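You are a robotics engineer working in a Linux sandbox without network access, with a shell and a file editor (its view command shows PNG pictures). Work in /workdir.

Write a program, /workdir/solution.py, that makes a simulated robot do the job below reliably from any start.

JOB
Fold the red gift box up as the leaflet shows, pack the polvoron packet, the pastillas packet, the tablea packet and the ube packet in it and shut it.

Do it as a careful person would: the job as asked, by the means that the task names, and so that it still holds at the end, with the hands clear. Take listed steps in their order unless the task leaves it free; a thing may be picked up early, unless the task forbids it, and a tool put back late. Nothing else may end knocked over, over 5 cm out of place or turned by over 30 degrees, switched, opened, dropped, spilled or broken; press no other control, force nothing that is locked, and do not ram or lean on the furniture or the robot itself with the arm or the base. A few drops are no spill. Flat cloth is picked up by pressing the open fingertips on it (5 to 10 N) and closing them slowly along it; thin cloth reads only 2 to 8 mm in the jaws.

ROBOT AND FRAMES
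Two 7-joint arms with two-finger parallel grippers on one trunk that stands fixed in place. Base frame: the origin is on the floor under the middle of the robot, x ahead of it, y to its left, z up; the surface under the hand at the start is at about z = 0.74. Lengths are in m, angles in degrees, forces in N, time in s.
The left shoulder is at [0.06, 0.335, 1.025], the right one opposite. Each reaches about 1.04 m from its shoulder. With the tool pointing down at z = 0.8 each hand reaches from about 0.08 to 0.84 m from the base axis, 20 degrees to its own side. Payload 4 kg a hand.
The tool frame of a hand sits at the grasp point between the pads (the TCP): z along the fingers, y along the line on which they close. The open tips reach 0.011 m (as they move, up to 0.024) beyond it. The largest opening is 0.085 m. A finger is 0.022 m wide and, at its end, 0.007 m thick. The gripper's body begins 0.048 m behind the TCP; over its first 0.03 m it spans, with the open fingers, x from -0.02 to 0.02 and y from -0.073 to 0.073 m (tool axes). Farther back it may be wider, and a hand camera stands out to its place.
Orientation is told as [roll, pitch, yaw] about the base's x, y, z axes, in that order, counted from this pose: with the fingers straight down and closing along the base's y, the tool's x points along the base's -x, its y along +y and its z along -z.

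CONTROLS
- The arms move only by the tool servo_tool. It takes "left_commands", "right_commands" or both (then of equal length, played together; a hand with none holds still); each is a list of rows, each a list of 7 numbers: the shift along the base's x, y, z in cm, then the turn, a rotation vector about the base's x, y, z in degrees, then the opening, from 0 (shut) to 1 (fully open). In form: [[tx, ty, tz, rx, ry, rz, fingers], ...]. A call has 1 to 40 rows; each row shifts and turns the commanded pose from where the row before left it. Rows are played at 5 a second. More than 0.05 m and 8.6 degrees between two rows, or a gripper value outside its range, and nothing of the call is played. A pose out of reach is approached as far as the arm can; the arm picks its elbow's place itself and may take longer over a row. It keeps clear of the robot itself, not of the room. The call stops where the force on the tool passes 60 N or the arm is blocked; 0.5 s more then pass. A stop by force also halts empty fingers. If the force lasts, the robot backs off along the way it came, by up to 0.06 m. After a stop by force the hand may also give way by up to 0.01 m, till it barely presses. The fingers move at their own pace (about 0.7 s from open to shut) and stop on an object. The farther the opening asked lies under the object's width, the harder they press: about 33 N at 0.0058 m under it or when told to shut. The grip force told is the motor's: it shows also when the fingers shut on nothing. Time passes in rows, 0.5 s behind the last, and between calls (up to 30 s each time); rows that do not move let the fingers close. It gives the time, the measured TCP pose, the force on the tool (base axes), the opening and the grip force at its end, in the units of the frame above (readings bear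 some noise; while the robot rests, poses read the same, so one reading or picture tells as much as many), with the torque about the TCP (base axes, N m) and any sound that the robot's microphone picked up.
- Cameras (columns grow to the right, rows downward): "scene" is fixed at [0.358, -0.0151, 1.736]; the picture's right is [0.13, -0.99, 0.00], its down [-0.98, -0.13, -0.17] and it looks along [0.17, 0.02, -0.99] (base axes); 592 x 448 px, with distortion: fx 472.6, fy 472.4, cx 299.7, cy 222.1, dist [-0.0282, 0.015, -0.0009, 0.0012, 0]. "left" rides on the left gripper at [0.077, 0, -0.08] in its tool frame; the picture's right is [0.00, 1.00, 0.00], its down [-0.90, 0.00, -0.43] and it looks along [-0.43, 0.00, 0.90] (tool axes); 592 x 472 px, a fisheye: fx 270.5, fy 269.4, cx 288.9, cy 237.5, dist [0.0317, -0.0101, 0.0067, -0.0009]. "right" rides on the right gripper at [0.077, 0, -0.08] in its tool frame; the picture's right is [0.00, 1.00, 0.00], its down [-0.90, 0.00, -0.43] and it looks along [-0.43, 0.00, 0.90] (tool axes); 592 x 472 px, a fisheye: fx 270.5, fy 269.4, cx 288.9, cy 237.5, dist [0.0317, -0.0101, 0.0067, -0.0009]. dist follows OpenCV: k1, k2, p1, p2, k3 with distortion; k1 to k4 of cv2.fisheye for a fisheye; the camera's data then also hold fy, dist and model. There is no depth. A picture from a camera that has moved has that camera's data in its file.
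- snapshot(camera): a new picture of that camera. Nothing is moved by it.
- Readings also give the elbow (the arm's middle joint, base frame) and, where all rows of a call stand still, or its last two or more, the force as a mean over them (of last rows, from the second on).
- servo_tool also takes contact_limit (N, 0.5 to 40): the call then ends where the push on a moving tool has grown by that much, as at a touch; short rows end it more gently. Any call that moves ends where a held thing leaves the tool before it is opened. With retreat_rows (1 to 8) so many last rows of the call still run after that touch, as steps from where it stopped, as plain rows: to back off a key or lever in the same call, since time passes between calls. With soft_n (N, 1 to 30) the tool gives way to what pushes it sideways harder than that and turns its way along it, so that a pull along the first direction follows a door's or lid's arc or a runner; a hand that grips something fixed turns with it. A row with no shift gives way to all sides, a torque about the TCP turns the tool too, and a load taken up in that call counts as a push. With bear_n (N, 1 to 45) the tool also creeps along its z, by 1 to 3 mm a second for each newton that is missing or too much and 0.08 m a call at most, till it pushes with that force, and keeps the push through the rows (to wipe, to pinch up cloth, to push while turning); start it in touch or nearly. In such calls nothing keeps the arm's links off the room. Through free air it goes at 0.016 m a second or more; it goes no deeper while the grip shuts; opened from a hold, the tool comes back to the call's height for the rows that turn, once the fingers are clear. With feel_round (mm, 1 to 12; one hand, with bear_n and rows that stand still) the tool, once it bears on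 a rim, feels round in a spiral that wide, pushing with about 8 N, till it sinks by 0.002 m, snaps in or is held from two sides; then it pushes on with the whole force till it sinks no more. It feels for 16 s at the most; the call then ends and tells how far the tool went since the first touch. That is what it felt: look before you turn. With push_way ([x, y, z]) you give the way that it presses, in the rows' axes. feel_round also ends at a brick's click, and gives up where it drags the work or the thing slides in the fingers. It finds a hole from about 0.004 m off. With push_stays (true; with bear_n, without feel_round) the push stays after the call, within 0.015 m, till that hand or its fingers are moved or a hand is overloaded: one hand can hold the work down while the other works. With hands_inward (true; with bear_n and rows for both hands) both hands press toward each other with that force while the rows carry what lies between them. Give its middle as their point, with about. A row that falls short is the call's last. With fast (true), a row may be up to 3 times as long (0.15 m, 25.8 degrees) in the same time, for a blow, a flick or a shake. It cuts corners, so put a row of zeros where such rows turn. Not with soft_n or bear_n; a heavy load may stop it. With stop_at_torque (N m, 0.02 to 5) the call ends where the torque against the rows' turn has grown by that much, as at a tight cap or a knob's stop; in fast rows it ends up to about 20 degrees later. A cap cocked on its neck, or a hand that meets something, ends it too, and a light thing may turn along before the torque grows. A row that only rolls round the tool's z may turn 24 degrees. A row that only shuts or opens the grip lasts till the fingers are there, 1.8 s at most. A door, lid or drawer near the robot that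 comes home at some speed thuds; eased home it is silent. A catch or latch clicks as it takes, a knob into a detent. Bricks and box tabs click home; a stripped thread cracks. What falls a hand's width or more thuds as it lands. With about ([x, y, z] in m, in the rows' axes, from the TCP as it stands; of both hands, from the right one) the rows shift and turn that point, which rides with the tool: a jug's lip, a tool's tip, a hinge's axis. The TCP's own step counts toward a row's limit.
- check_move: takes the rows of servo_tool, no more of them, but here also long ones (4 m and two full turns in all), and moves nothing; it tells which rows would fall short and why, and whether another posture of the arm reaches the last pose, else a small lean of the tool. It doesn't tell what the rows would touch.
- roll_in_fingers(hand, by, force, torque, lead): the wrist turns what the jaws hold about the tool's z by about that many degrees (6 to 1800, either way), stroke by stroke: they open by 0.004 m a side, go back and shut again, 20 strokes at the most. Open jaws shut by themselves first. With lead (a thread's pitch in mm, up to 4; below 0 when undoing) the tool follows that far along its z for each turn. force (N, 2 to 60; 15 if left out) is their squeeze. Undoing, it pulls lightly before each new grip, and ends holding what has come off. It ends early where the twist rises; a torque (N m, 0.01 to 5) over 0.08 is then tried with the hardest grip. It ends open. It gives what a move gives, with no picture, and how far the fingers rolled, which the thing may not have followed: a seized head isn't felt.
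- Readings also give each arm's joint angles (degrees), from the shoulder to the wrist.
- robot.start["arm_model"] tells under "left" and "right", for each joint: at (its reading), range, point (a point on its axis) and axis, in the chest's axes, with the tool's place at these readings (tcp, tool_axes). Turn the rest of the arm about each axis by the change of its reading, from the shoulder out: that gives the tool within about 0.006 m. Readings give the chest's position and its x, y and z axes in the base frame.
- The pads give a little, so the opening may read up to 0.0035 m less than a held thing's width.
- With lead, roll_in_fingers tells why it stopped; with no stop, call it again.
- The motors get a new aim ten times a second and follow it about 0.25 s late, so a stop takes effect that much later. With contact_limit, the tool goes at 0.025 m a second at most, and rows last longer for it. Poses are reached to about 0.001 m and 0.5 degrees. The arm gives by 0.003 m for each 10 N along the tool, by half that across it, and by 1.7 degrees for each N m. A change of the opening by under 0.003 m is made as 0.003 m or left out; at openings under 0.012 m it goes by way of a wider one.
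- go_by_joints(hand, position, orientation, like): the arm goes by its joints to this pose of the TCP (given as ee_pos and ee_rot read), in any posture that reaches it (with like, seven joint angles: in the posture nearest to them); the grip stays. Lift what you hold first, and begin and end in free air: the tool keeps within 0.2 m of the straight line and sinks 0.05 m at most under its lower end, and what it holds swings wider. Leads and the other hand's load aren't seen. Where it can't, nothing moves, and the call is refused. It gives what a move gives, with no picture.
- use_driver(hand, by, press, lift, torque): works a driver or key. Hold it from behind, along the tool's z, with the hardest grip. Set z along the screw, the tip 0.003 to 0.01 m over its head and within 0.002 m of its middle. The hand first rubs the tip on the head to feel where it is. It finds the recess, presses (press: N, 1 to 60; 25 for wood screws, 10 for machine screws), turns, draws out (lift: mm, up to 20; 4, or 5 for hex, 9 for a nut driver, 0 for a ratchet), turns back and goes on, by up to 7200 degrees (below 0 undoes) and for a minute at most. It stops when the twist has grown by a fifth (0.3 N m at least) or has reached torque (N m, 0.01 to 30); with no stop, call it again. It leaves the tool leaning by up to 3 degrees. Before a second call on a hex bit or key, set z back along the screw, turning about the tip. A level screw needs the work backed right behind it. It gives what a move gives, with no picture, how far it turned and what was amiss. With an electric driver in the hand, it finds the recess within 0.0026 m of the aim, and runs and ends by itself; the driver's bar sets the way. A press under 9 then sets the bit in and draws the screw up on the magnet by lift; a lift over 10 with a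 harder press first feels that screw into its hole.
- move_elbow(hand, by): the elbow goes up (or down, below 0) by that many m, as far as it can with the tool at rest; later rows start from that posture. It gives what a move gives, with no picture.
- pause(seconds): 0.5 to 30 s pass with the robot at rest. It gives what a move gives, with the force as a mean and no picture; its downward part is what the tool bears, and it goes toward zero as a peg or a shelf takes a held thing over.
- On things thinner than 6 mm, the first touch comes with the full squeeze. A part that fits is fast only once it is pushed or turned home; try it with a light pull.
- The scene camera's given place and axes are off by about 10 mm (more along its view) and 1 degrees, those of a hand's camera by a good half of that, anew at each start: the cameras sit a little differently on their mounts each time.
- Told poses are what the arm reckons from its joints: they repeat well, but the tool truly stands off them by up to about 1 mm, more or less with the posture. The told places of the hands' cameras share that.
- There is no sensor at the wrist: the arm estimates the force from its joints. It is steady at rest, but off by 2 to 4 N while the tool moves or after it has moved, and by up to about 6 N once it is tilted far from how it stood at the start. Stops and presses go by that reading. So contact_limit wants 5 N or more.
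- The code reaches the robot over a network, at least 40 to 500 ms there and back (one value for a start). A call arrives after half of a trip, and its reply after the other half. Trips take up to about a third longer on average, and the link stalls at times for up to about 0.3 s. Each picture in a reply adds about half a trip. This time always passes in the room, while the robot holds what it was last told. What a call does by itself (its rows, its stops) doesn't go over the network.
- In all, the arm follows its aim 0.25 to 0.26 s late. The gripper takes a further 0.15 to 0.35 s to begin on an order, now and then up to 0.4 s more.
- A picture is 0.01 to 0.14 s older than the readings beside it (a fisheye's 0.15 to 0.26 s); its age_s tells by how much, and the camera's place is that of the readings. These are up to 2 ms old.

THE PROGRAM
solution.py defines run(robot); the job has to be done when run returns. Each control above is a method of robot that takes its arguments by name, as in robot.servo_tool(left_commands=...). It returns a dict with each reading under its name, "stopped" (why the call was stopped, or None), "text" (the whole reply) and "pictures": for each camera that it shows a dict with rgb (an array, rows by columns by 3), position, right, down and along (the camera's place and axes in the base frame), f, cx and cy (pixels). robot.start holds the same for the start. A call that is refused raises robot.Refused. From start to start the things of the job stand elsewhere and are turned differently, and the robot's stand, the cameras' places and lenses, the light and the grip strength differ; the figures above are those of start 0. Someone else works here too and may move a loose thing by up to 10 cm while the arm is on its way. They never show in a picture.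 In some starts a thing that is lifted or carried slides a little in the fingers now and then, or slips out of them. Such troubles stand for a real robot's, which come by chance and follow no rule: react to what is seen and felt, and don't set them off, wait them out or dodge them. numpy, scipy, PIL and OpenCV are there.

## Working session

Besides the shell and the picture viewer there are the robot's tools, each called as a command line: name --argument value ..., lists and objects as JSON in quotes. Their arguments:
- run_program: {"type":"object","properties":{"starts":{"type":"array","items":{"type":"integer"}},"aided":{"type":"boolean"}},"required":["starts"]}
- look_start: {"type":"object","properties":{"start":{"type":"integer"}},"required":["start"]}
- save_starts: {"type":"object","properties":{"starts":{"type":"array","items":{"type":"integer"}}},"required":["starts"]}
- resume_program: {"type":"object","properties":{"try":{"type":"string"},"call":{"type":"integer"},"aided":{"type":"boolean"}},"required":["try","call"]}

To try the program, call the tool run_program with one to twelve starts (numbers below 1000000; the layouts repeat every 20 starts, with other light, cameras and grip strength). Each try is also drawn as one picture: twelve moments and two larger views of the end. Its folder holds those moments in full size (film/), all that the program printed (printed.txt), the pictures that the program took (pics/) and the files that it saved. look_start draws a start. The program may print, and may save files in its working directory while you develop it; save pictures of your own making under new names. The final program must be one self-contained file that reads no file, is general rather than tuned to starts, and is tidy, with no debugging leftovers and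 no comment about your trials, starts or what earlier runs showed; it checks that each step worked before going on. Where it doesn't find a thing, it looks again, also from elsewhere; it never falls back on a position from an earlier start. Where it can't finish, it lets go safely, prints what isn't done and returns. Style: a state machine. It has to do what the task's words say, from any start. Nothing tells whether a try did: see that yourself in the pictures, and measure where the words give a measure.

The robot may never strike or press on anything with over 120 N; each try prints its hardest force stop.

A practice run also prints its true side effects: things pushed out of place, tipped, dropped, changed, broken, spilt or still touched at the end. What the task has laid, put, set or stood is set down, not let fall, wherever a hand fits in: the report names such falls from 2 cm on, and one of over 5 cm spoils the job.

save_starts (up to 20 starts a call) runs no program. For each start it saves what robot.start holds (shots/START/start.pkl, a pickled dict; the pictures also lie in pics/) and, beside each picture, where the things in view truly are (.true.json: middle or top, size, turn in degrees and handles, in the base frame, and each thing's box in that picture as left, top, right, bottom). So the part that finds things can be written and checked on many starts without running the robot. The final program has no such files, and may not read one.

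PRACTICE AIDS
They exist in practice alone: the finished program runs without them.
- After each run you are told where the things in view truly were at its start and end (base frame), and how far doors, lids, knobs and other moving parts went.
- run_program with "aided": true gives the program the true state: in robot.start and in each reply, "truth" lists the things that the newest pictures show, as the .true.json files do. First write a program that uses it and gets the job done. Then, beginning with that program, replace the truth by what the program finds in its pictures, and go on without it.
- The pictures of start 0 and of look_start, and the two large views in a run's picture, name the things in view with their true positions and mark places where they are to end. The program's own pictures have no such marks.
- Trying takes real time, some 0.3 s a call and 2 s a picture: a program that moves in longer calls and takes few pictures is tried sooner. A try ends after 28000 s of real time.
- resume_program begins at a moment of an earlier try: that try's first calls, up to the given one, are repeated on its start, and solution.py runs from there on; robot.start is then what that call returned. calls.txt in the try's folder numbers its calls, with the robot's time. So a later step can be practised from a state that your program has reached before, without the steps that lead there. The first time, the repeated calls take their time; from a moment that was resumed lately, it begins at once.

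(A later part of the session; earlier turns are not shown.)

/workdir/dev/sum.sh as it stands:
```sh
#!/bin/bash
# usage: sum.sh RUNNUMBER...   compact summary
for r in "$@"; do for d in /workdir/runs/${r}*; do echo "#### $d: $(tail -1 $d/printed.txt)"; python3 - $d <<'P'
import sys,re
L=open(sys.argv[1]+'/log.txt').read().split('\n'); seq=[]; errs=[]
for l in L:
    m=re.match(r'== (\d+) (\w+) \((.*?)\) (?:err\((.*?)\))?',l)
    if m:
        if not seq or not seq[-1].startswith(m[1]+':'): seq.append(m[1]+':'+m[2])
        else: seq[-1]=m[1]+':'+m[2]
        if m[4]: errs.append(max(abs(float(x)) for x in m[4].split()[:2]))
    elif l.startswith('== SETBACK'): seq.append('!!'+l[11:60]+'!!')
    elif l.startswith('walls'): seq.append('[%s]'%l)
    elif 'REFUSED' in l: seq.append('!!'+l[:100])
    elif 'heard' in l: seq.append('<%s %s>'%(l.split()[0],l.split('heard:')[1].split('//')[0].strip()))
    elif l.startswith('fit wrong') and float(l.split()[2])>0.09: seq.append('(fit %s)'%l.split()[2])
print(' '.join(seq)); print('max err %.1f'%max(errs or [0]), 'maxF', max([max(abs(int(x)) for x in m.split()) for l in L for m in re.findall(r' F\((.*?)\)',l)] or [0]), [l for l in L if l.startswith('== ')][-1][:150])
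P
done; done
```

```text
truly, parts that move: red gift box right inner wall turns from 90 (shut) to 0 (open) degrees: 0 at the start, 0 to 109.5 on the way, 92.1 at the end; red gift box right wall top turns from 90 (shut) to 0 (open) degrees: 0 at the start, 0 to 95.3 on the way, 87.2 at the end; red gift box right outer wall turns from 90 (shut) to 0 (open) degrees: -0 at the start, -0 to 90.4 on the way, 89.6 at the end; red gift box right front ear turns from 90 (shut) to 0 (open) degrees: -0 at the start, -0.1 to 164.1 on the way, 89.5 at the end; red gift box left inner wall turns from 90 (shut) to 0 (open) degrees: 0 at the start, 0 to 110.3 on the way, 91.9 at the end; red gift box left wall top turns from 90 (shut) to 0 (open) degrees: 0 at the start, 0 to 93.7 on the way, 87.5 at the end; red gift box right back ear turns from 90 (shut) to 0 (open) degrees: 0 at the start, -14 to 161.6 on the way, 89.5 at the end; red gift box left outer wall turns from 90 (shut) to 0 (open) degrees: -0 at the start, -0 to 90.4 on the way, 89.6 at the end
The box is folded, packed and shut.

start 55: the program ran to its end; ended at 688 s after 330 calls; force stops 0; side effects: none; picture: runs/083_start55/film.png
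truly, at the start (base frame, m): red gift box middle [0.446, -0.003, 0.741], turned -51.0 degrees; polvoron packet middle [0.454, 0.28, 0.751], turned -105.0 degrees; red gift box inside top [0.449, -0.001, 0.743], turned -51.0 degrees; pastillas packet middle [0.594, 0.297, 0.75], turned -82.0 degrees; tablea packet middle [0.47, -0.318, 0.752], turned -94.0 degrees; ube packet middle [0.572, -0.293, 0.749], turned -99.0 degrees; red gift box left lid wing middle [0.521, 0.191, 0.741], turned to 0.0 degrees (shut 90.0, open 0.0); red gift box right front ear middle [0.449, -0.15, 0.741], turned to -0.0 degrees (shut 90.0, open 0.0); red gift box right inner wall middle [0.568, -0.155, 0.741], turned to 0.0 degrees (shut 90.0, open 0.0); red gift box right wall top middle [0.546, -0.128, 0.741], turned to 0.0 degrees (shut 90.0, open 0.0); red gift box right outer wall middle [0.524, -0.101, 0.741], turned to -0.0 degrees (shut 90.0, open 0.0); red gift box left back ear middle [0.443, 0.143, 0.741], turned to 0.0 degrees (shut 90.0, open 0.0); red gift box tuck flap middle [0.652, 0.162, 0.741], turned to -0.0 degrees (shut 90.0, open 0.0); red gift box lid middle [0.586, 0.109, 0.741], turned to -0.0 degrees (shut 90.0, open 0.0); red gift box right back ear middle [0.588, -0.038, 0.741], turned to 0.0 degrees (shut 90.0, open 0.0); red gift box front wall middle [0.376, -0.06, 0.741], turned to 0.0 degrees (shut 90.0, open 0.0)
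truly, at the end (base frame, m): red gift box middle [0.493, 0.002, 0.741], turned -89.0 degrees; red gift box left wall top middle [0.492, 0.092, 0.805], turned to 87.2 degrees (shut 90.0, open 0.0); red gift box right wall top middle [0.494, -0.088, 0.805], turned to 86.9 degrees (shut 90.0, open 0.0); red gift box left outer wall middle [0.492, 0.095, 0.773], turned to 89.6 degrees (shut 90.0, open 0.0); red gift box right outer wall middle [0.494, -0.092, 0.773], turned to 89.6 degrees (shut 90.0, open 0.0); red gift box left lid wing middle [0.492, 0.083, 0.779], turned to 92.3 degrees (shut 90.0, open 0.0); red gift box right lid wing middle [0.494, -0.079, 0.779], turned to 92.0 degrees (shut 90.0, open 0.0); red gift box left inner wall middle [0.492, 0.088, 0.774], turned to 92.1 degrees (shut 90.0, open 0.0); red gift box right inner wall middle [0.494, -0.085, 0.774], turned to 92.4 degrees (shut 90.0, open 0.0); red gift box lid middle [0.493, 0.002, 0.802], turned to 91.1 degrees (shut 90.0, open 0.0); red gift box back wall middle [0.551, 0.002, 0.773], turned to 91.2 degrees (shut 90.0, open 0.0); red gift box front wall middle [0.433, 0.001, 0.773], turned to 89.2 degrees (shut 90.0, open 0.0)
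truly, parts that move: red gift box left lid wing turns from 90 (shut) to 0 (open) degrees: 0 at the start, -1 to 172 on the way, 92.3 at the end; red gift box right front ear turns from 90 (shut) to 0 (open) degrees: -0 at the start, -0 to 163.6 on the way, 89.5 at the end; red gift box right inner wall turns from 90 (shut) to 0 (open) degrees: 0 at the start, 0 to 110.1 on the way, 92.4 at the end; red gift box right wall top turns from 90 (shut) to 0 (open) degrees: 0 at the start, 0 to 99 on the way, 86.9 at the end; red gift box right outer wall turns from 90 (shut) to 0 (open) degrees: -0 at the start, -0 to 90.4 on the way, 89.6 at the end; red gift box left back ear turns from 90 (shut) to 0 (open) degrees: 0 at the start, -12.6 to 161.2 on the way, 89.5 at the end; red gift box tuck flap turns from 90 (shut) to 0 (open) degrees: -0 at the start, -0.4 to 114.1 on the way, 88.5 at the end; red gift box lid turns from 90 (shut) to 0 (open) degrees: -0 at the start, -41.8 to 91.1 on the way, 91.1 at the end
The box is folded, packed and shut.

start 56: the program ran to its end; ended at 717 s after 373 calls; force stops 0; side effects: none; picture: runs/083_start56/film.png
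truly, at the start (base frame, m): red gift box middle [0.342, 0.099, 0.741], turned -111.0 degrees; polvoron packet middle [0.375, 0.387, 0.751], turned -98.0 degrees; red gift box inside top [0.346, 0.098, 0.743], turned -111.0 degrees; pastillas packet middle [0.5, 0.387, 0.75], turned -115.0 degrees; tablea packet middle [0.37, -0.21, 0.752], turned -79.0 degrees; ube packet middle [0.496, -0.181, 0.749], turned -76.0 degrees; red gift box right lid wing middle [0.474, -0.063, 0.741], turned to 0.0 degrees (shut 90.0, open 0.0); red gift box right back ear middle [0.385, -0.041, 0.741], turned to 0.0 degrees (shut 90.0, open 0.0); red gift box lid middle [0.51, 0.036, 0.741], turned to -0.0 degrees (shut 90.0, open 0.0); red gift box back wall middle [0.427, 0.067, 0.741], turned to -0.0 degrees (shut 90.0, open 0.0); red gift box tuck flap middle [0.59, 0.006, 0.741], turned to -0.0 degrees (shut 90.0, open 0.0); red gift box right outer wall middle [0.298, -0.018, 0.741], turned to -0.0 degrees (shut 90.0, open 0.0); red gift box right wall top middle [0.286, -0.05, 0.741], turned to 0.0 degrees (shut 90.0, open 0.0); red gift box right inner wall middle [0.274, -0.083, 0.741], turned to 0.0 degrees (shut 90.0, open 0.0); red gift box left lid wing middle [0.548, 0.135, 0.741], turned to 0.0 degrees (shut 90.0, open 0.0); red gift box left back ear middle [0.466, 0.177, 0.741], turned to 0.0 degrees (shut 90.0, open 0.0)
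truly, at the end (base frame, m): red gift box right wall top middle [0.478, -0.091, 0.805], turned to 86.6 degrees (shut 90.0, open 0.0); red gift box left wall top middle [0.48, 0.089, 0.805], turned to 87.3 degrees (shut 90.0, open 0.0); red gift box right outer wall middle [0.478, -0.094, 0.773], turned to 89.6 degrees (shut 90.0, open 0.0); red gift box left outer wall middle [0.48, 0.093, 0.773], turned to 89.6 degrees (shut 90.0, open 0.0); red gift box left lid wing middle [0.48, 0.081, 0.779], turned to 90.7 degrees (shut 90.0, open 0.0); red gift box right lid wing middle [0.479, -0.082, 0.779], turned to 91.5 degrees (shut 90.0, open 0.0); red gift box right inner wall middle [0.478, -0.087, 0.774], turned to 92.7 degrees (shut 90.0, open 0.0); red gift box left inner wall middle [0.479, 0.086, 0.774], turned to 92.0 degrees (shut 90.0, open 0.0); red gift box lid middle [0.479, -0.001, 0.802], turned to 91.1 degrees (shut 90.0, open 0.0); red gift box back wall middle [0.537, -0.001, 0.773], turned to 91.1 degrees (shut 90.0, open 0.0); red gift box tuck flap middle [0.422, 0.0, 0.772], turned to 88.5 degrees (shut 90.0, open 0.0); red gift box front wall middle [0.419, 0.0, 0.773], turned to 89.2 degrees (shut 90.0, open 0.0); box leaflet middle [0.772, 0.057, 0.873], turned -97.0 degrees
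truly, parts that move: red gift box right lid wing turns from 90 (shut) to 0 (open) degrees: 0 at the start, -0.6 to 172 on the way, 91.5 at the end; red gift box right back ear turns from 90 (shut) to 0 (open) degrees: 0 at the start, -11.1 to 158.3 on the way, 89.5 at the end; red gift box lid turns from 90 (shut) to 0 (open) degrees: -0 at the start, -41.8 to 91.2 on the way, 91.1 at the end; red gift box back wall turns from 90 (shut) to 0 (open) degrees: -0 at the start, -0.6 to 147.8 on the way, 91.1 at the end; red gift box tuck flap turns from 90 (shut) to 0 (open) degrees: -0 at the start, -1 to 119.6 on the way, 88.5 at the end; red gift box right outer wall turns from 90 (shut) to 0 (open) degrees: -0 at the start, -0 to 90.4 on the way, 89.6 at the end; red gift box right wall top turns from 90 (shut) to 0 (open) degrees: 0 at the start, 0 to 98.8 on the way, 86.6 at the end; red gift box right inner wall turns from 90 (shut) to 0 (open) degrees: 0 at the start, 0 to 110.2 on the way, 92.7 at the end
The box is folded, packed and shut.

start 57: the program ran to its end; ended at 753 s after 387 calls; force stops 0; side effects: none; picture: runs/083_start57/film.png
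truly, at the start (base frame, m): red gift box middle [0.359, 0.045, 0.741], turned -113.0 degrees; polvoron packet middle [0.333, 0.332, 0.751], turned -94.0 degrees; red gift box inside top [0.362, 0.044, 0.743], turned -113.0 degrees; pastillas packet middle [0.478, 0.337, 0.75], turned -81.0 degrees; tablea packet middle [0.352, -0.267, 0.752], turned -83.0 degrees; ube packet middle [0.51, -0.28, 0.749], turned -107.0 degrees; red gift box right lid wing middle [0.483, -0.123, 0.741], turned to 0.0 degrees (shut 90.0, open 0.0); red gift box right back ear middle [0.395, -0.097, 0.741], turned to 0.0 degrees (shut 90.0, open 0.0); red gift box left inner wall middle [0.435, 0.224, 0.741], turned to 0.0 degrees (shut 90.0, open 0.0); red gift box left wall top middle [0.422, 0.192, 0.741], turned to 0.0 degrees (shut 90.0, open 0.0); red gift box right wall top middle [0.296, -0.102, 0.741], turned to 0.0 degrees (shut 90.0, open 0.0); red gift box left outer wall middle [0.408, 0.16, 0.741], turned to -0.0 degrees (shut 90.0, open 0.0); red gift box right outer wall middle [0.31, -0.07, 0.741], turned to -0.0 degrees (shut 90.0, open 0.0); red gift box right inner wall middle [0.282, -0.133, 0.741], turned to 0.0 degrees (shut 90.0, open 0.0); red gift box lid middle [0.524, -0.025, 0.741], turned to -0.0 degrees (shut 90.0, open 0.0); red gift box back wall middle [0.442, 0.009, 0.741], turned to -0.0 degrees (shut 90.0, open 0.0)
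truly, at the end (base frame, m): red gift box middle [0.492, 0.005, 0.741], turned -89.0 degrees; red gift box left wall top middle [0.491, 0.095, 0.805], turned to 88.7 degrees (shut 90.0, open 0.0); red gift box right wall top middle [0.493, -0.086, 0.805], turned to 86.6 degrees (shut 90.0, open 0.0); red gift box left outer wall middle [0.491, 0.098, 0.773], turned to 89.6 degrees (shut 90.0, open 0.0); red gift box right outer wall middle [0.493, -0.089, 0.773], turned to 89.6 degrees (shut 90.0, open 0.0); red gift box left lid wing middle [0.492, 0.085, 0.779], turned to 93.1 degrees (shut 90.0, open 0.0); red gift box left inner wall middle [0.491, 0.091, 0.774], turned to 90.7 degrees (shut 90.0, open 0.0); red gift box right lid wing middle [0.493, -0.076, 0.779], turned to 92.5 degrees (shut 90.0, open 0.0); red gift box right inner wall middle [0.493, -0.082, 0.774], turned to 92.7 degrees (shut 90.0, open 0.0); red gift box lid middle [0.492, 0.005, 0.802], turned to 91.3 degrees (shut 90.0, open 0.0); red gift box back wall middle [0.55, 0.005, 0.773], turned to 90.9 degrees (shut 90.0, open 0.0); red gift box front wall middle [0.432, 0.004, 0.773], turned to 89.4 degrees (shut 90.0, open 0.0); box leaflet middle [0.778, 0.023, 0.873], turned -93.0 degrees
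truly, parts that move: red gift box right lid wing turns from 90 (shut) to 0 (open) degrees: 0 at the start, -0.7 to 172 on the way, 92.5 at the end; red gift box right back ear turns from 90 (shut) to 0 (open) degrees: 0 at the start, -12.7 to 158.4 on the way, 89.5 at the end; red gift box left inner wall turns from 90 (shut) to 0 (open) degrees: 0 at the start, -0.1 to 99.1 on the way, 90.7 at the end; red gift box left wall top turns from 90 (shut) to 0 (open) degrees: 0 at the start, -0.1 to 98.6 on the way, 88.7 at the end; red gift box right wall top turns from 90 (shut) to 0 (open) degrees: 0 at the start, 0 to 97.9 on the way, 86.6 at the end; red gift box left outer wall turns from 90 (shut) to 0 (open) degrees: -0 at the start, -0 to 90.4 on the way, 89.6 at the end; red gift box right outer wall turns from 90 (shut) to 0 (open) degrees: -0 at the start, -0 to 90.4 on the way, 89.6 at the end; red gift box right inner wall turns from 90 (shut) to 0 (open) degrees: 0 at the start, 0 to 109.9 on the way, 92.7 at the end
pack: the polvoron packet is not where it was
pack: the pastillas packet is not where it was
pack: the packet is not in the fingers
pack: the pastillas packet is not where it was
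The box is folded, packed and shut.

start 58: the program ran to its end; ended at 725 s after 361 calls; force stops 0; side effects: none; picture: runs/083_start58/film.png
truly, at the start (base frame, m): red gift box middle [0.387, -0.063, 0.741], turned -60.0 degrees; polvoron packet middle [0.357, 0.241, 0.751], turned -90.0 degrees; red gift box inside top [0.39, -0.061, 0.743], turned -60.0 degrees; pastillas packet middle [0.48, 0.241, 0.75], turned -119.0 degrees; tablea packet middle [0.347, -0.374, 0.752], turned -112.0 degrees; ube packet middle [0.475, -0.356, 0.749], turned -102.0 degrees; red gift box right inner wall middle [0.483, -0.232, 0.741], turned to 0.0 degrees (shut 90.0, open 0.0); red gift box right wall top middle [0.466, -0.202, 0.741], turned to 0.0 degrees (shut 90.0, open 0.0); red gift box right outer wall middle [0.449, -0.172, 0.741], turned to -0.0 degrees (shut 90.0, open 0.0); red gift box right front ear middle [0.367, -0.209, 0.741], turned to -0.0 degrees (shut 90.0, open 0.0); red gift box right back ear middle [0.522, -0.12, 0.741], turned to 0.0 degrees (shut 90.0, open 0.0); red gift box left back ear middle [0.406, 0.082, 0.741], turned to 0.0 degrees (shut 90.0, open 0.0); red gift box left lid wing middle [0.491, 0.117, 0.741], turned to 0.0 degrees (shut 90.0, open 0.0); red gift box back wall middle [0.465, -0.018, 0.741], turned to -0.0 degrees (shut 90.0, open 0.0); red gift box lid middle [0.542, 0.026, 0.741], turned to -0.0 degrees (shut 90.0, open 0.0); red gift box left outer wall middle [0.325, 0.045, 0.741], turned to -0.0 degrees (shut 90.0, open 0.0)
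truly, at the end (base frame, m): red gift box left wall top middle [0.478, 0.086, 0.805], turned to 88.4 degrees (shut 90.0, open 0.0); red gift box right wall top middle [0.48, -0.095, 0.805], turned to 87.4 degrees (shut 90.0, open 0.0); red gift box left outer wall middle [0.478, 0.089, 0.773], turned to 89.6 degrees (shut 90.0, open 0.0); red gift box right outer wall middle [0.48, -0.098, 0.773], turned to 89.6 degrees (shut 90.0, open 0.0); red gift box left lid wing middle [0.479, 0.076, 0.779], turned to 92.4 degrees (shut 90.0, open 0.0); red gift box left inner wall middle [0.478, 0.082, 0.774], turned to 91.0 degrees (shut 90.0, open 0.0); red gift box right lid wing middle [0.481, -0.086, 0.779], turned to 91.3 degrees (shut 90.0, open 0.0); red gift box right inner wall middle [0.48, -0.091, 0.774], turned to 91.9 degrees (shut 90.0, open 0.0); red gift box lid middle [0.48, -0.005, 0.802], turned to 91.4 degrees (shut 90.0, open 0.0); red gift box back wall middle [0.538, -0.004, 0.773], turned to 90.9 degrees (shut 90.0, open 0.0); red gift box front wall middle [0.42, -0.005, 0.773], turned to 89.5 degrees (shut 90.0, open 0.0); box leaflet middle [0.809, -0.041, 0.873], turned -90.0 degrees
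truly, parts that move: red gift box right inner wall turns from 90 (shut) to 0 (open) degrees: 0 at the start, 0 to 101.5 on the way, 91.9 at the end; red gift box right wall top turns from 90 (shut) to 0 (open) degrees: 0 at the start, 0 to 98.5 on the way, 87.4 at the end; red gift box right outer wall turns from 90 (shut) to 0 (open) degrees: -0 at the start, -0 to 90.4 on the way, 89.6 at the end; red gift box right front ear turns from 90 (shut) to 0 (open) degrees: -0 at the start, -0 to 164.2 on the way, 89.5 at the end; red gift box right back ear turns from 90 (shut) to 0 (open) degrees: 0 at the start, -33.2 to 154.7 on the way, 89.5 at the end; red gift box left back ear turns from 90 (shut) to 0 (open) degrees: 0 at the start, -13.4 to 161.6 on the way, 89.5 at the end; red gift box left lid wing turns from 90 (shut) to 0 (open) degrees: 0 at the start, -1.4 to 172 on the way, 92.4 at the end; red gift box back wall turns from 90 (shut) to 0 (open) degrees: -0 at the start, -0.6 to 148.7 on the way, 90.9 at the end
pack: the packet is not in the fingers
The box is folded, packed and shut.

start 59: the program ran to its end; ended at 682 s after 352 calls; force stops 0; side effects: none; picture: runs/083_start59/film.png
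truly, at the start (base frame, m): red gift box middle [0.44, -0.142, 0.741], turned -85.0 degrees; polvoron packet middle [0.464, 0.196, 0.751], turned -79.0 degrees; red gift box inside top [0.444, -0.142, 0.743], turned -85.0 degrees; pastillas packet middle [0.606, 0.178, 0.75], turned -76.0 degrees; tablea packet middle [0.473, -0.428, 0.752], turned -80.0 degrees; ube packet middle [0.608, -0.421, 0.749], turned -76.0 degrees; red gift box right inner wall middle [0.457, -0.336, 0.741], turned to 0.0 degrees (shut 90.0, open 0.0); red gift box right wall top middle [0.454, -0.302, 0.741], turned to 0.0 degrees (shut 90.0, open 0.0); red gift box right outer wall middle [0.451, -0.267, 0.741], turned to -0.0 degrees (shut 90.0, open 0.0); red gift box right back ear middle [0.539, -0.25, 0.741], turned to 0.0 degrees (shut 90.0, open 0.0); red gift box right lid wing middle [0.629, -0.232, 0.741], turned to 0.0 degrees (shut 90.0, open 0.0); red gift box right front ear middle [0.361, -0.266, 0.741], turned to -0.0 degrees (shut 90.0, open 0.0); red gift box back wall middle [0.531, -0.134, 0.741], turned to -0.0 degrees (shut 90.0, open 0.0); red gift box left back ear middle [0.519, -0.019, 0.741], turned to 0.0 degrees (shut 90.0, open 0.0); red gift box left inner wall middle [0.424, 0.051, 0.741], turned to 0.0 degrees (shut 90.0, open 0.0); red gift box left lid wing middle [0.611, -0.022, 0.741], turned to 0.0 degrees (shut 90.0, open 0.0)
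truly, at the end (base frame, m): red gift box middle [0.473, -0.001, 0.741], turned -89.0 degrees; red gift box right wall top middle [0.474, -0.091, 0.805], turned to 87.9 degrees (shut 90.0, open 0.0); red gift box left wall top middle [0.472, 0.089, 0.805], turned to 88.0 degrees (shut 90.0, open 0.0); red gift box right outer wall middle [0.474, -0.094, 0.773], turned to 89.6 degrees (shut 90.0, open 0.0); red gift box left outer wall middle [0.472, 0.093, 0.773], turned to 89.6 degrees (shut 90.0, open 0.0); red gift box right lid wing middle [0.475, -0.083, 0.779], turned to 90.4 degrees (shut 90.0, open 0.0); red gift box left lid wing middle [0.473, 0.081, 0.779], turned to 90.9 degrees (shut 90.0, open 0.0); red gift box right inner wall middle [0.474, -0.087, 0.774], turned to 91.5 degrees (shut 90.0, open 0.0); red gift box left inner wall middle [0.472, 0.085, 0.774], turned to 91.3 degrees (shut 90.0, open 0.0); red gift box lid middle [0.474, -0.001, 0.802], turned to 91.5 degrees (shut 90.0, open 0.0); red gift box back wall middle [0.531, 0.0, 0.773], turned to 90.8 degrees (shut 90.0, open 0.0); red gift box tuck flap middle [0.417, -0.002, 0.772], turned to 88.1 degrees (shut 90.0, open 0.0); red gift box front wall middle [0.414, -0.002, 0.773], turned to 89.6 degrees (shut 90.0, open 0.0); box leaflet middle [0.89, -0.094, 0.873], turned -79.0 degrees
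truly, parts that move: red gift box right inner wall turns from 90 (shut) to 0 (open) degrees: 0 at the start, 0 to 110.1 on the way, 91.5 at the end; red gift box right wall top turns from 90 (shut) to 0 (open) degrees: 0 at the start, 0 to 98.8 on the way, 87.9 at the end; red gift box right outer wall turns from 90 (shut) to 0 (open) degrees: -0 at the start, -0 to 90.4 on the way, 89.6 at the end; red gift box right back ear turns from 90 (shut) to 0 (open) degrees: 0 at the start, -31.5 to 156.4 on the way, 89.5 at the end; red gift box right lid wing turns from 90 (shut) to 0 (open) degrees: 0 at the start, -1.5 to 170.6 on the way, 90.4 at the end; red gift box right front ear turns from 90 (shut) to 0 (open) degrees: -0 at the start, -0 to 162.8 on the way, 89.5 at the end; red gift box back wall turns from 90 (shut) to 0 (open) degrees: -0 at the start, -0.6 to 146.1 on the way, 90.8 at the end; red gift box left back ear turns from 90 (shut) to 0 (open) degrees: 0 at the start, -9.2 to 158.7 on the way, 89.5 at the end
The box is folded, packed and shut.

start 60: the program ran to its end; ended at 746 s after 378 calls; force stops 0; side effects: none; picture: runs/083_start60/film.png
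truly, at the start (base frame, m): red gift box middle [0.475, -0.033, 0.741], turned -65.0 degrees; polvoron packet middle [0.429, 0.309, 0.751], turned -70.0 degrees; red gift box inside top [0.478, -0.031, 0.743], turned -65.0 degrees; pastillas packet middle [0.553, 0.264, 0.75], turned -67.0 degrees; tablea packet middle [0.425, -0.326, 0.752], turned -103.0 degrees; ube packet middle [0.588, -0.296, 0.749], turned -91.0 degrees; red gift box left back ear middle [0.505, 0.11, 0.741], turned to 0.0 degrees (shut 90.0, open 0.0); red gift box left lid wing middle [0.592, 0.14, 0.741], turned to 0.0 degrees (shut 90.0, open 0.0); red gift box left wall top middle [0.406, 0.112, 0.741], turned to 0.0 degrees (shut 90.0, open 0.0); red gift box left inner wall middle [0.391, 0.143, 0.741], turned to 0.0 degrees (shut 90.0, open 0.0); red gift box left outer wall middle [0.421, 0.08, 0.741], turned to -0.0 degrees (shut 90.0, open 0.0); red gift box back wall middle [0.557, 0.006, 0.741], turned to -0.0 degrees (shut 90.0, open 0.0); red gift box lid middle [0.637, 0.044, 0.741], turned to -0.0 degrees (shut 90.0, open 0.0); red gift box right wall top middle [0.543, -0.177, 0.741], turned to 0.0 degrees (shut 90.0, open 0.0); red gift box right inner wall middle [0.558, -0.208, 0.741], turned to 0.0 degrees (shut 90.0, open 0.0); red gift box right outer wall middle [0.528, -0.146, 0.741], turned to -0.0 degrees (shut 90.0, open 0.0)
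truly, at the end (base frame, m): red gift box middle [0.489, -0.002, 0.741], turned -91.0 degrees; red gift box right wall top middle [0.487, -0.092, 0.805], turned to 87.2 degrees (shut 90.0, open 0.0); red gift box left wall top middle [0.491, 0.088, 0.805], turned to 88.3 degrees (shut 90.0, open 0.0); red gift box right outer wall middle [0.487, -0.095, 0.773], turned to 89.6 degrees (shut 90.0, open 0.0); red gift box left outer wall middle [0.491, 0.092, 0.773], turned to 89.6 degrees (shut 90.0, open 0.0); red gift box right lid wing middle [0.489, -0.083, 0.779], turned to 91.2 degrees (shut 90.0, open 0.0); red gift box left lid wing middle [0.492, 0.08, 0.779], turned to 90.9 degrees (shut 90.0, open 0.0); red gift box right inner wall middle [0.488, -0.088, 0.774], turned to 92.2 degrees (shut 90.0, open 0.0); red gift box left inner wall middle [0.491, 0.084, 0.774], turned to 91.1 degrees (shut 90.0, open 0.0); red gift box lid middle [0.49, -0.002, 0.802], turned to 91.5 degrees (shut 90.0, open 0.0); red gift box back wall middle [0.548, -0.003, 0.773], turned to 90.8 degrees (shut 90.0, open 0.0); red gift box front wall middle [0.43, -0.001, 0.773], turned to 89.6 degrees (shut 90.0, open 0.0); box leaflet middle [0.87, -0.045, 0.873], turned -97.0 degrees
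truly, parts that move: red gift box left back ear turns from 90 (shut) to 0 (open) degrees: 0 at the start, -12.9 to 157.9 on the way, 89.5 at the end; red gift box left lid wing turns from 90 (shut) to 0 (open) degrees: 0 at the start, -1.3 to 171.5 on the way, 90.9 at the end; red gift box left wall top turns from 90 (shut) to 0 (open) degrees: 0 at the start, 0 to 99 on the way, 88.3 at the end; red gift box left inner wall turns from 90 (shut) to 0 (open) degrees: 0 at the start, 0 to 101.3 on the way, 91.1 at the end; red gift box left outer wall turns from 90 (shut) to 0 (open) degrees: -0 at the start, -0 to 90.4 on the way, 89.6 at the end; red gift box back wall turns from 90 (shut) to 0 (open) degrees: -0 at the start, -0.7 to 148.4 on the way, 90.8 at the end; red gift box lid turns from 90 (shut) to 0 (open) degrees: -0 at the start, -43.5 to 91.5 on the way, 91.5 at the end; red gift box right wall top turns from 90 (shut) to 0 (open) degrees: 0 at the start, 0 to 98.5 on the way, 87.2 at the end
pack: the packet is not in the fingers
pack: the packet is not in the fingers
pack: the packet is not in the fingers
The box is folded, packed and shut.

start 61: the program ran to its end; ended at 733 s after 347 calls; force stops 0; side effects: none; picture: runs/083_start61/film.png
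truly, at the start (base frame, m): red gift box middle [0.476, 0.006, 0.741], turned -93.0 degrees; polvoron packet middle [0.434, 0.3, 0.751], turned -98.0 degrees; red gift box inside top [0.48, 0.006, 0.743], turned -93.0 degrees; pastillas packet middle [0.598, 0.322, 0.75], turned -95.0 degrees; tablea packet middle [0.449, -0.297, 0.752], turned -86.0 degrees; ube packet middle [0.56, -0.273, 0.749], turned -115.0 degrees; red gift box left inner wall middle [0.486, 0.2, 0.741], turned to 0.0 degrees (shut 90.0, open 0.0); red gift box left wall top middle [0.484, 0.166, 0.741], turned to 0.0 degrees (shut 90.0, open 0.0); red gift box left outer wall middle [0.482, 0.131, 0.741], turned to -0.0 degrees (shut 90.0, open 0.0); red gift box right wall top middle [0.468, -0.153, 0.741], turned to 0.0 degrees (shut 90.0, open 0.0); red gift box right outer wall middle [0.47, -0.118, 0.741], turned to -0.0 degrees (shut 90.0, open 0.0); red gift box right inner wall middle [0.467, -0.188, 0.741], turned to 0.0 degrees (shut 90.0, open 0.0); red gift box right front ear middle [0.381, -0.105, 0.741], turned to -0.0 degrees (shut 90.0, open 0.0); red gift box left front ear middle [0.393, 0.127, 0.741], turned to -0.0 degrees (shut 90.0, open 0.0); red gift box left back ear middle [0.571, 0.118, 0.741], turned to 0.0 degrees (shut 90.0, open 0.0); red gift box right back ear middle [0.56, -0.114, 0.741], turned to 0.0 degrees (shut 90.0, open 0.0)
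truly, at the end (base frame, m): red gift box left wall top middle [0.488, 0.088, 0.804], turned to 90.7 degrees (shut 90.0, open 0.0); red gift box right wall top middle [0.493, -0.093, 0.805], turned to 88.1 degrees (shut 90.0, open 0.0); red gift box left outer wall middle [0.488, 0.091, 0.773], turned to 89.6 degrees (shut 90.0, open 0.0); red gift box right outer wall middle [0.493, -0.096, 0.773], turned to 89.6 degrees (shut 90.0, open 0.0); red gift box left lid wing middle [0.489, 0.079, 0.779], turned to 91.5 degrees (shut 90.0, open 0.0); red gift box left inner wall middle [0.488, 0.084, 0.773], turned to 88.6 degrees (shut 90.0, open 0.0); red gift box right lid wing middle [0.493, -0.083, 0.779], turned to 92.1 degrees (shut 90.0, open 0.0); red gift box right inner wall middle [0.493, -0.089, 0.774], turned to 91.3 degrees (shut 90.0, open 0.0); red gift box lid middle [0.491, -0.002, 0.802], turned to 91.3 degrees (shut 90.0, open 0.0); red gift box back wall middle [0.549, -0.001, 0.773], turned to 91.0 degrees (shut 90.0, open 0.0); red gift box tuck flap middle [0.434, -0.004, 0.772], turned to 88.3 degrees (shut 90.0, open 0.0); red gift box front wall middle [0.431, -0.004, 0.773], turned to 89.3 degrees (shut 90.0, open 0.0); box leaflet middle [0.895, 0.035, 0.873], turned -83.0 degrees
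truly, parts that move: red gift box left inner wall turns from 90 (shut) to 0 (open) degrees: 0 at the start, 0 to 100.7 on the way, 88.6 at the end; red gift box left wall top turns from 90 (shut) to 0 (open) degrees: 0 at the start, 0 to 98.7 on the way, 90.7 at the end; red gift box left outer wall turns from 90 (shut) to 0 (open) degrees: -0 at the start, -0 to 90.4 on the way, 89.6 at the end; red gift box right wall top turns from 90 (shut) to 0 (open) degrees: 0 at the start, -0.1 to 97.9 on the way, 88.1 at the end; red gift box right outer wall turns from 90 (shut) to 0 (open) degrees: -0 at the start, -0 to 90.4 on the way, 89.6 at the end; red gift box right inner wall turns from 90 (shut) to 0 (open) degrees: 0 at the start, -0.1 to 100.4 on the way, 91.3 at the end; red gift box right front ear turns from 90 (shut) to 0 (open) degrees: -0 at the start, -0.1 to 162.5 on the way, 89.5 at the end; red gift box left front ear turns from 90 (shut) to 0 (open) degrees: -0 at the start, -0 to 163.9 on the way, 89.5 at the end
The box is folded, packed and shut.

start 62: the program ran to its end; ended at 835 s after 354 calls; force stops 0; side effects: none; picture: runs/083_start62/film.png
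truly, at the start (base frame, m): red gift box middle [0.382, -0.087, 0.741], turned -74.0 degrees; polvoron packet middle [0.343, 0.259, 0.751], turned -89.0 degrees; red gift box inside top [0.386, -0.086, 0.743], turned -74.0 degrees; pastillas packet middle [0.509, 0.231, 0.75], turned -82.0 degrees; tablea packet middle [0.372, -0.383, 0.752], turned -97.0 degrees; ube packet middle [0.46, -0.382, 0.749], turned -99.0 degrees; red gift box left back ear middle [0.436, 0.049, 0.741], turned to 0.0 degrees (shut 90.0, open 0.0); red gift box right inner wall middle [0.434, -0.274, 0.741], turned to 0.0 degrees (shut 90.0, open 0.0); red gift box left lid wing middle [0.527, 0.063, 0.741], turned to 0.0 degrees (shut 90.0, open 0.0); red gift box right wall top middle [0.425, -0.241, 0.741], turned to 0.0 degrees (shut 90.0, open 0.0); red gift box left outer wall middle [0.348, 0.034, 0.741], turned to -0.0 degrees (shut 90.0, open 0.0); red gift box right outer wall middle [0.415, -0.207, 0.741], turned to -0.0 degrees (shut 90.0, open 0.0); red gift box left wall top middle [0.339, 0.067, 0.741], turned to 0.0 degrees (shut 90.0, open 0.0); red gift box back wall middle [0.469, -0.062, 0.741], turned to -0.0 degrees (shut 90.0, open 0.0); red gift box left inner wall middle [0.33, 0.1, 0.741], turned to 0.0 degrees (shut 90.0, open 0.0); red gift box lid middle [0.555, -0.039, 0.741], turned to -0.0 degrees (shut 90.0, open 0.0)
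truly, at the end (base frame, m): red gift box right wall top middle [0.472, -0.095, 0.805], turned to 88.2 degrees (shut 90.0, open 0.0); red gift box left wall top middle [0.47, 0.085, 0.805], turned to 86.3 degrees (shut 90.0, open 0.0); red gift box right outer wall middle [0.472, -0.099, 0.773], turned to 89.6 degrees (shut 90.0, open 0.0); red gift box left outer wall middle [0.47, 0.088, 0.773], turned to 89.6 degrees (shut 90.0, open 0.0); red gift box right lid wing middle [0.472, -0.086, 0.779], turned to 92.1 degrees (shut 90.0, open 0.0); red gift box right inner wall middle [0.472, -0.092, 0.774], turned to 91.2 degrees (shut 90.0, open 0.0); red gift box left lid wing middle [0.471, 0.076, 0.779], turned to 91.3 degrees (shut 90.0, open 0.0); red gift box left inner wall middle [0.47, 0.081, 0.774], turned to 93.0 degrees (shut 90.0, open 0.0); red gift box lid middle [0.472, -0.005, 0.802], turned to 91.5 degrees (shut 90.0, open 0.0); red gift box back wall middle [0.53, -0.005, 0.773], turned to 90.8 degrees (shut 90.0, open 0.0); red gift box front wall middle [0.412, -0.006, 0.773], turned to 89.6 degrees (shut 90.0, open 0.0); box leaflet middle [0.806, -0.086, 0.873], turned -89.0 degrees
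truly, parts that move: red gift box left back ear turns from 90 (shut) to 0 (open) degrees: 0 at the start, -14 to 160.1 on the way, 89.5 at the end; red gift box right inner wall turns from 90 (shut) to 0 (open) degrees: 0 at the start, 0 to 100.5 on the way, 91.2 at the end; red gift box left lid wing turns from 90 (shut) to 0 (open) degrees: 0 at the start, -6.3 to 172 on the way, 91.3 at the end; red gift box right wall top turns from 90 (shut) to 0 (open) degrees: 0 at the start, 0 to 98.6 on the way, 88.2 at the end; red gift box left outer wall turns from 90 (shut) to 0 (open) degrees: -0 at the start, -0 to 90.4 on the way, 89.6 at the end; red gift box right outer wall turns from 90 (shut) to 0 (open) degrees: -0 at the start, -0 to 90.4 on the way, 89.6 at the end; red gift box left wall top turns from 90 (shut) to 0 (open) degrees: 0 at the start, 0 to 98.2 on the way, 86.3 at the end; red gift box back wall turns from 90 (shut) to 0 (open) degrees: -0 at the start, -0.8 to 148.6 on the way, 90.8 at the end
The box is folded, packed and shut.

start 63: the program ran to its end; ended at 747 s after 366 calls; force stops 0; side effects: none; picture: runs/083_start63/film.png
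truly, at the start (base frame, m): red gift box middle [0.386, -0.011, 0.741], turned -121.0 degrees; polvoron packet middle [0.41, 0.255, 0.751], turned -90.0 degrees; red gift box inside top [0.39, -0.013, 0.743], turned -121.0 degrees; pastillas packet middle [0.546, 0.291, 0.75], turned -97.0 degrees; tablea packet middle [0.408, -0.312, 0.752], turned -86.0 degrees; ube packet middle [0.559, -0.287, 0.749], turned -85.0 degrees; red gift box right lid wing middle [0.487, -0.194, 0.741], turned to 0.0 degrees (shut 90.0, open 0.0); red gift box lid middle [0.54, -0.103, 0.741], turned to -0.0 degrees (shut 90.0, open 0.0); red gift box tuck flap middle [0.614, -0.147, 0.741], turned to -0.0 degrees (shut 90.0, open 0.0); red gift box right back ear middle [0.403, -0.157, 0.741], turned to 0.0 degrees (shut 90.0, open 0.0); red gift box back wall middle [0.464, -0.058, 0.741], turned to -0.0 degrees (shut 90.0, open 0.0); red gift box left lid wing middle [0.595, -0.013, 0.741], turned to 0.0 degrees (shut 90.0, open 0.0); red gift box right outer wall middle [0.322, -0.119, 0.741], turned to -0.0 degrees (shut 90.0, open 0.0); red gift box right wall top middle [0.304, -0.149, 0.741], turned to 0.0 degrees (shut 90.0, open 0.0); red gift box left inner wall middle [0.486, 0.155, 0.741], turned to 0.0 degrees (shut 90.0, open 0.0); red gift box left front ear middle [0.369, 0.134, 0.741], turned to -0.0 degrees (shut 90.0, open 0.0)
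truly, at the end (base frame, m): red gift box middle [0.496, -0.002, 0.741], turned -89.0 degrees; red gift box right wall top middle [0.498, -0.092, 0.805], turned to 88.3 degrees (shut 90.0, open 0.0); red gift box left wall top middle [0.494, 0.088, 0.804], turned to 90.9 degrees (shut 90.0, open 0.0); red gift box right outer wall middle [0.498, -0.096, 0.773], turned to 89.6 degrees (shut 90.0, open 0.0); red gift box left outer wall middle [0.494, 0.091, 0.773], turned to 89.6 degrees (shut 90.0, open 0.0); red gift box right inner wall middle [0.498, -0.089, 0.774], turned to 91.0 degrees (shut 90.0, open 0.0); red gift box left lid wing middle [0.496, 0.079, 0.779], turned to 91.2 degrees (shut 90.0, open 0.0); red gift box right lid wing middle [0.499, -0.082, 0.779], turned to 96.5 degrees (shut 90.0, open 0.0); red gift box left inner wall middle [0.495, 0.084, 0.773], turned to 88.5 degrees (shut 90.0, open 0.0); red gift box lid middle [0.497, -0.002, 0.802], turned to 91.4 degrees (shut 90.0, open 0.0); red gift box back wall middle [0.555, -0.001, 0.773], turned to 90.9 degrees (shut 90.0, open 0.0); red gift box tuck flap middle [0.44, -0.003, 0.772], turned to 88.2 degrees (shut 90.0, open 0.0); red gift box front wall middle [0.437, -0.004, 0.773], turned to 89.5 degrees (shut 90.0, open 0.0); box leaflet middle [0.831, -0.017, 0.873], turned -86.0 degrees
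truly, parts that move: red gift box right lid wing turns from 90 (shut) to 0 (open) degrees: 0 at the start, -1.6 to 172 on the way, 96.5 at the end; red gift box lid turns from 90 (shut) to 0 (open) degrees: -0 at the start, -43.3 to 91.4 on the way, 91.4 at the end; red gift box tuck flap turns from 90 (shut) to 0 (open) degrees: -0 at the start, -1.9 to 114.6 on the way, 88.2 at the end; red gift box right back ear turns from 90 (shut) to 0 (open) degrees: 0 at the start, -33.3 to 155.7 on the way, 89.5 at the end; red gift box back wall turns from 90 (shut) to 0 (open) degrees: -0 at the start, -0.7 to 148.5 on the way, 90.9 at the end; red gift box left lid wing turns from 90 (shut) to 0 (open) degrees: 0 at the start, -1 to 171.9 on the way, 91.2 at the end; red gift box right outer wall turns from 90 (shut) to 0 (open) degrees: -0 at the start, -0 to 90.4 on the way, 89.6 at the end; red gift box right wall top turns from 90 (shut) to 0 (open) degrees: 0 at the start, 0 to 98.9 on the way, 88.3 at the end
pack: the packet is not in the fingers
The box is folded, packed and shut.
```

```bash
cd /workdir; ls; ls dev src; wc -l src/*; dev/sum.sh 083 | tail -150
```

```text
__pycache__
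dev
pics
runs
shots
solution.py
src
start0
dev:
a.png
b.png
cam.py
e1.py
e2.py
ears.py
geo.py
lib0.py
lib1.py
m.py
main.py
mk.py
mk.sh
off.py
scenes0.png
scenes12.png
scenes18.png
scenes6.png
showmap.py
src_before_twostage
steps.py
sum.sh
t.py
t1.py
t2.py
t3.py
t4.py
t5.py
t6.py
t7.py
t8.py
wid.py
wrap.py
x.py
x_side.py
xa.py

src:
1_geometry.py
2_vision.py
3_hands.py
4_steps.py
5_packets.py
6_job.py
  163 src/1_geometry.py
  287 src/2_vision.py
  218 src/3_hands.py
  364 src/4_steps.py
   87 src/5_packets.py
  315 src/6_job.py
 1434 total
#### /workdir/runs/083_start52: The box is folded, packed and shut.
0:survey 19:front [walls  d1.0 y-0.0 0.030] 40:back 75:ears 104:ears 125:sides [walls 85 85 20 d2.8 y-0.4 0.069] [walls 84 84 88 d2.6 y0.2 0.054] <162 click, click> 172:sides [walls 90 89 19 d1.2 y0.2 0.059] [walls 114 87 86 d3.0 y0.0 0.050] <193 click, click> 202:pack 219:pack !!the pastillas packet is not where it was!! 228:pack 245:pack 259:pack 273:flaps 298:flaps 310:shut 344:end
max err 2.9 maxF 31 == 344 end (471 -2 -0.8) err(0.8 -0.2 0.2) Lid 91/91 T 89/88 LWg 98/92 RWg 88/91
#### /workdir/runs/083_start53: The box is folded, packed and shut.
0:survey 19:front [walls  d0.5 y-0.1 0.038] 40:back 75:ears 104:ears 125:sides [walls 82 84 30 d4.6 y0.7 0.080] [walls 85 85 85 d5.6 y0.3 0.062] <162 click, click> 172:sides [walls 87 90 20 d0.4 y-0.3 0.059] [walls 91 86 87 d2.2 y-0.2 0.056] <194 click, click> 202:pack 219:pack 239:pack 253:pack 270:flaps 287:flaps 299:shut 334:end
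max err 1.7 maxF 31 == 334 end (481 -7 -0.8) err(0.3 -0.8 0.2) Lid 92/91 T 89/88 LWg 82/91 RWg 88/90
#### /workdir/runs/083_start54: The box is folded, packed and shut.
0:survey 19:front [walls  d1.2 y-0.0 0.031] 40:back 75:ears 104:ears 125:sides [walls 86 90 23 d4.0 y0.1 0.074] [walls 88 87 84 d5.7 y-0.0 0.067] <166 click, click> 176:sides [walls 88 89 23 d1.8 y-0.2 0.064] [walls 91 87 88 d1.4 y-0.1 0.064] <199 click, click> 207:pack 224:pack 244:pack 258:pack 275:flaps 292:flaps 304:shut 338:end
max err 2.2 maxF 47 == 338 end (495 -2 -0.4) err(-0.2 -0.6 0.6) Lid 90/91 T 89/88 LWg 101/92 RWg 97/92
#### /workdir/runs/083_start55: The box is folded, packed and shut.
0:survey 19:front [walls  d0.8 y0.1 0.031] 40:back 75:ears 104:ears 125:sides [walls 85 88 23 d3.6 y-0.8 0.079] [walls 89 87 88 d1.1 y-0.4 0.049] <163 click, click> 173:sides [walls 89 89 23 d2.3 y0.5 0.046] [walls 90 85 87 d2.4 y0.4 0.046] <195 click, click> 203:pack 220:pack 237:pack 251:pack 265:flaps 282:flaps 294:shut 330:end
max err 1.8 maxF 34 == 330 end (493 2 0.9) err(-0.0 -0.4 -0.1) Lid 103/91 T 89/88 LWg 101/92 RWg 64/92
#### /workdir/runs/083_start56: The box is folded, packed and shut.
0:survey 19:front [walls  d0.6 y0.1 0.055] 41:back 76:ears 105:ears 137:sides [walls 89 90 19 d2.4 y-0.4 0.068] [walls 88 89 86 d1.6 y-0.8 0.051] <191 click, click> 201:sides [walls 90 90 23 d1.3 y-0.3 0.039] [walls 90 86 89 d1.5 y-0.1 0.050] <231 click, click> 239:pack 256:pack 273:pack 287:pack 301:flaps 326:flaps 338:shut 373:end
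max err 2.3 maxF 32 == 373 end (479 -1 -0.5) err(0.2 0.2 -0.5) Lid 92/91 T 89/88 LWg 78/91 RWg 92/92
#### /workdir/runs/083_start57: The box is folded, packed and shut.
0:survey 19:front [walls  d1.2 y0.1 0.032] 41:back 76:ears 105:ears 126:sides [walls 88 88 18 d3.1 y-0.2 0.095] [walls 84 88 86 d1.0 y-0.3 0.054] <162 click, click> 176:sides [walls 90 87 21 d2.2 y0.8 0.130] [walls 126 87 85 d2.9 y0.2 0.063] <200 click, click> 208:pack !!the polvoron packet is not where it was!! 220:pack 237:pack !!the pastillas packet is not where it was!! 249:pack !!the packet is not in the fingers!! 264:pack !!the pastillas packet is not where it was!! 276:pack 296:pack 310:pack 324:flaps 341:flaps 353:shut 387:end
max err 2.0 maxF 46 == 387 end (492 3 0.7) err(0.0 -2.0 -0.3) Lid 91/91 T 89/88 LWg 103/93 RWg 95/92
#### /workdir/runs/083_start58: The box is folded, packed and shut.
0:survey 19:front [walls  d2.6 y-0.1 0.029] 41:back 77:ears 106:ears 127:sides [walls 89 89 20 d1.6 y0.7 0.075] [walls 88 86 88 d2.6 y0.6 0.078] <166 click, click> 179:sides [walls 87 90 24 d0.3 y0.5 0.068] [walls 84 89 88 d0.5 y0.2 0.065] <203 click, click> 211:pack 228:pack 245:pack !!the packet is not in the fingers!! 262:pack 276:pack 290:flaps 315:flaps 327:shut 361:end
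max err 1.3 maxF 47 == 361 end (479 -5 1.1) err(-0.5 0.2 0.1) Lid 91/91 T 89/88 LWg 99/92 RWg 87/91
#### /workdir/runs/083_start59: The box is folded, packed and shut.
0:survey 19:front [walls  d1.1 y-0.1 0.024] 41:back 76:ears 105:ears 126:sides [walls 83 88 22 d3.3 y1.1 0.043] [walls 89 84 87 d3.7 y1.0 0.043] <163 click, click> 173:sides [walls 89 89 22 d2.4 y0.1 0.049] [walls 90 88 87 d1.3 y-0.1 0.051] <195 click, click> 203:pack 220:pack 240:pack 257:pack 263:pack 280:flaps 305:flaps 317:shut 352:end
max err 1.1 maxF 32 == 352 end (473 -1 1.1) err(-0.0 -0.2 0.1) Lid 91/92 T 89/88 LWg 101/91 RWg 91/90
#### /workdir/runs/083_start60: The box is folded, packed and shut.
0:survey 19:front [walls  d0.9 y-0.1 0.030] 40:back 75:ears 104:ears 125:sides [walls 87 88 22 d4.1 y0.2 0.070] [walls 90 86 88 d2.0 y0.3 0.072] <164 click, click> 174:sides [walls 88 90 24 d0.8 y-0.3 0.072] [walls 90 86 87 d1.3 y-0.3 0.067] <197 click, click> 205:pack !!the packet is not in the fingers!! 219:pack !!the packet is not in the fingers!! 233:pack 250:pack !!the packet is not in the fingers!! 264:pack 281:pack 295:pack 301:pack 315:flaps 332:flaps 344:shut 378:end
max err 1.2 maxF 36 == 378 end (489 -3 -1.1) err(-0.0 -0.7 -0.1) Lid 91/92 T 89/88 LWg 101/91 RWg 45/91
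#### /workdir/runs/083_start61: The box is folded, packed and shut.
0:survey 19:front [walls  d0.4 y-0.1 0.030] 45:back 80:ears 109:ears 130:sides [walls 85 92 23 d1.9 y0.1 0.050] [walls 88 91 86 d3.9 y0.0 0.058] <172 click, click> 183:sides [walls 90 89 22 d0.9 y-0.1 0.038] [walls 100 86 88 d1.9 y-0.1 0.052] <207 click, click> 215:pack 232:pack 249:pack 263:pack 269:pack 283:flaps 300:flaps 312:shut 347:end
max err 1.6 maxF 44 == 347 end (490 -3 1.7) err(0.4 -0.5 -0.3) Lid 91/91 T 89/88 LWg 103/92 RWg 90/92
#### /workdir/runs/083_start62: The box is folded, packed and shut.
0:survey 19:front [walls  d1.1 y-0.1 0.034] 51:back 86:ears 115:ears 136:sides [walls 89 89 24 d2.5 y0.6 0.033] [walls 88 87 82 d5.1 y0.6 0.038] <178 click, click> 189:sides [walls 88 88 17 d2.6 y-0.2 0.068] [walls 89 87 87 d1.7 y-0.6 0.053] <213 click, click> 221:pack 238:pack 255:pack 269:pack 283:flaps 308:flaps 320:shut 354:end
max err 2.1 maxF 44 == 354 end (471 -5 0.8) err(0.2 -0.3 0.8) Lid 91/92 T 89/88 LWg 87/91 RWg 90/92
#### /workdir/runs/083_start63: The box is folded, packed and shut.
0:survey 19:front [walls  d1.7 y-0.0 0.046] 40:back 75:ears 104:ears 125:sides [walls 87 87 23 d1.6 y0.5 0.044] [walls 82 86 88 d1.6 y0.1 0.045] <164 click, click> 178:sides [walls 89 89 23 d1.1 y0.4 0.053] [walls 90 84 88 d2.3 y0.5 0.047] <201 click, click> 209:pack 226:pack 243:pack !!the packet is not in the fingers!! 257:pack 271:pack 277:pack 291:flaps 308:flaps 320:flaps 332:shut 366:end
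max err 2.9 maxF 47 == 366 end (497 -3 1.6) err(1.4 -1.0 0.6) Lid 91/91 T 89/88 LWg 101/91 RWg 88/96
```

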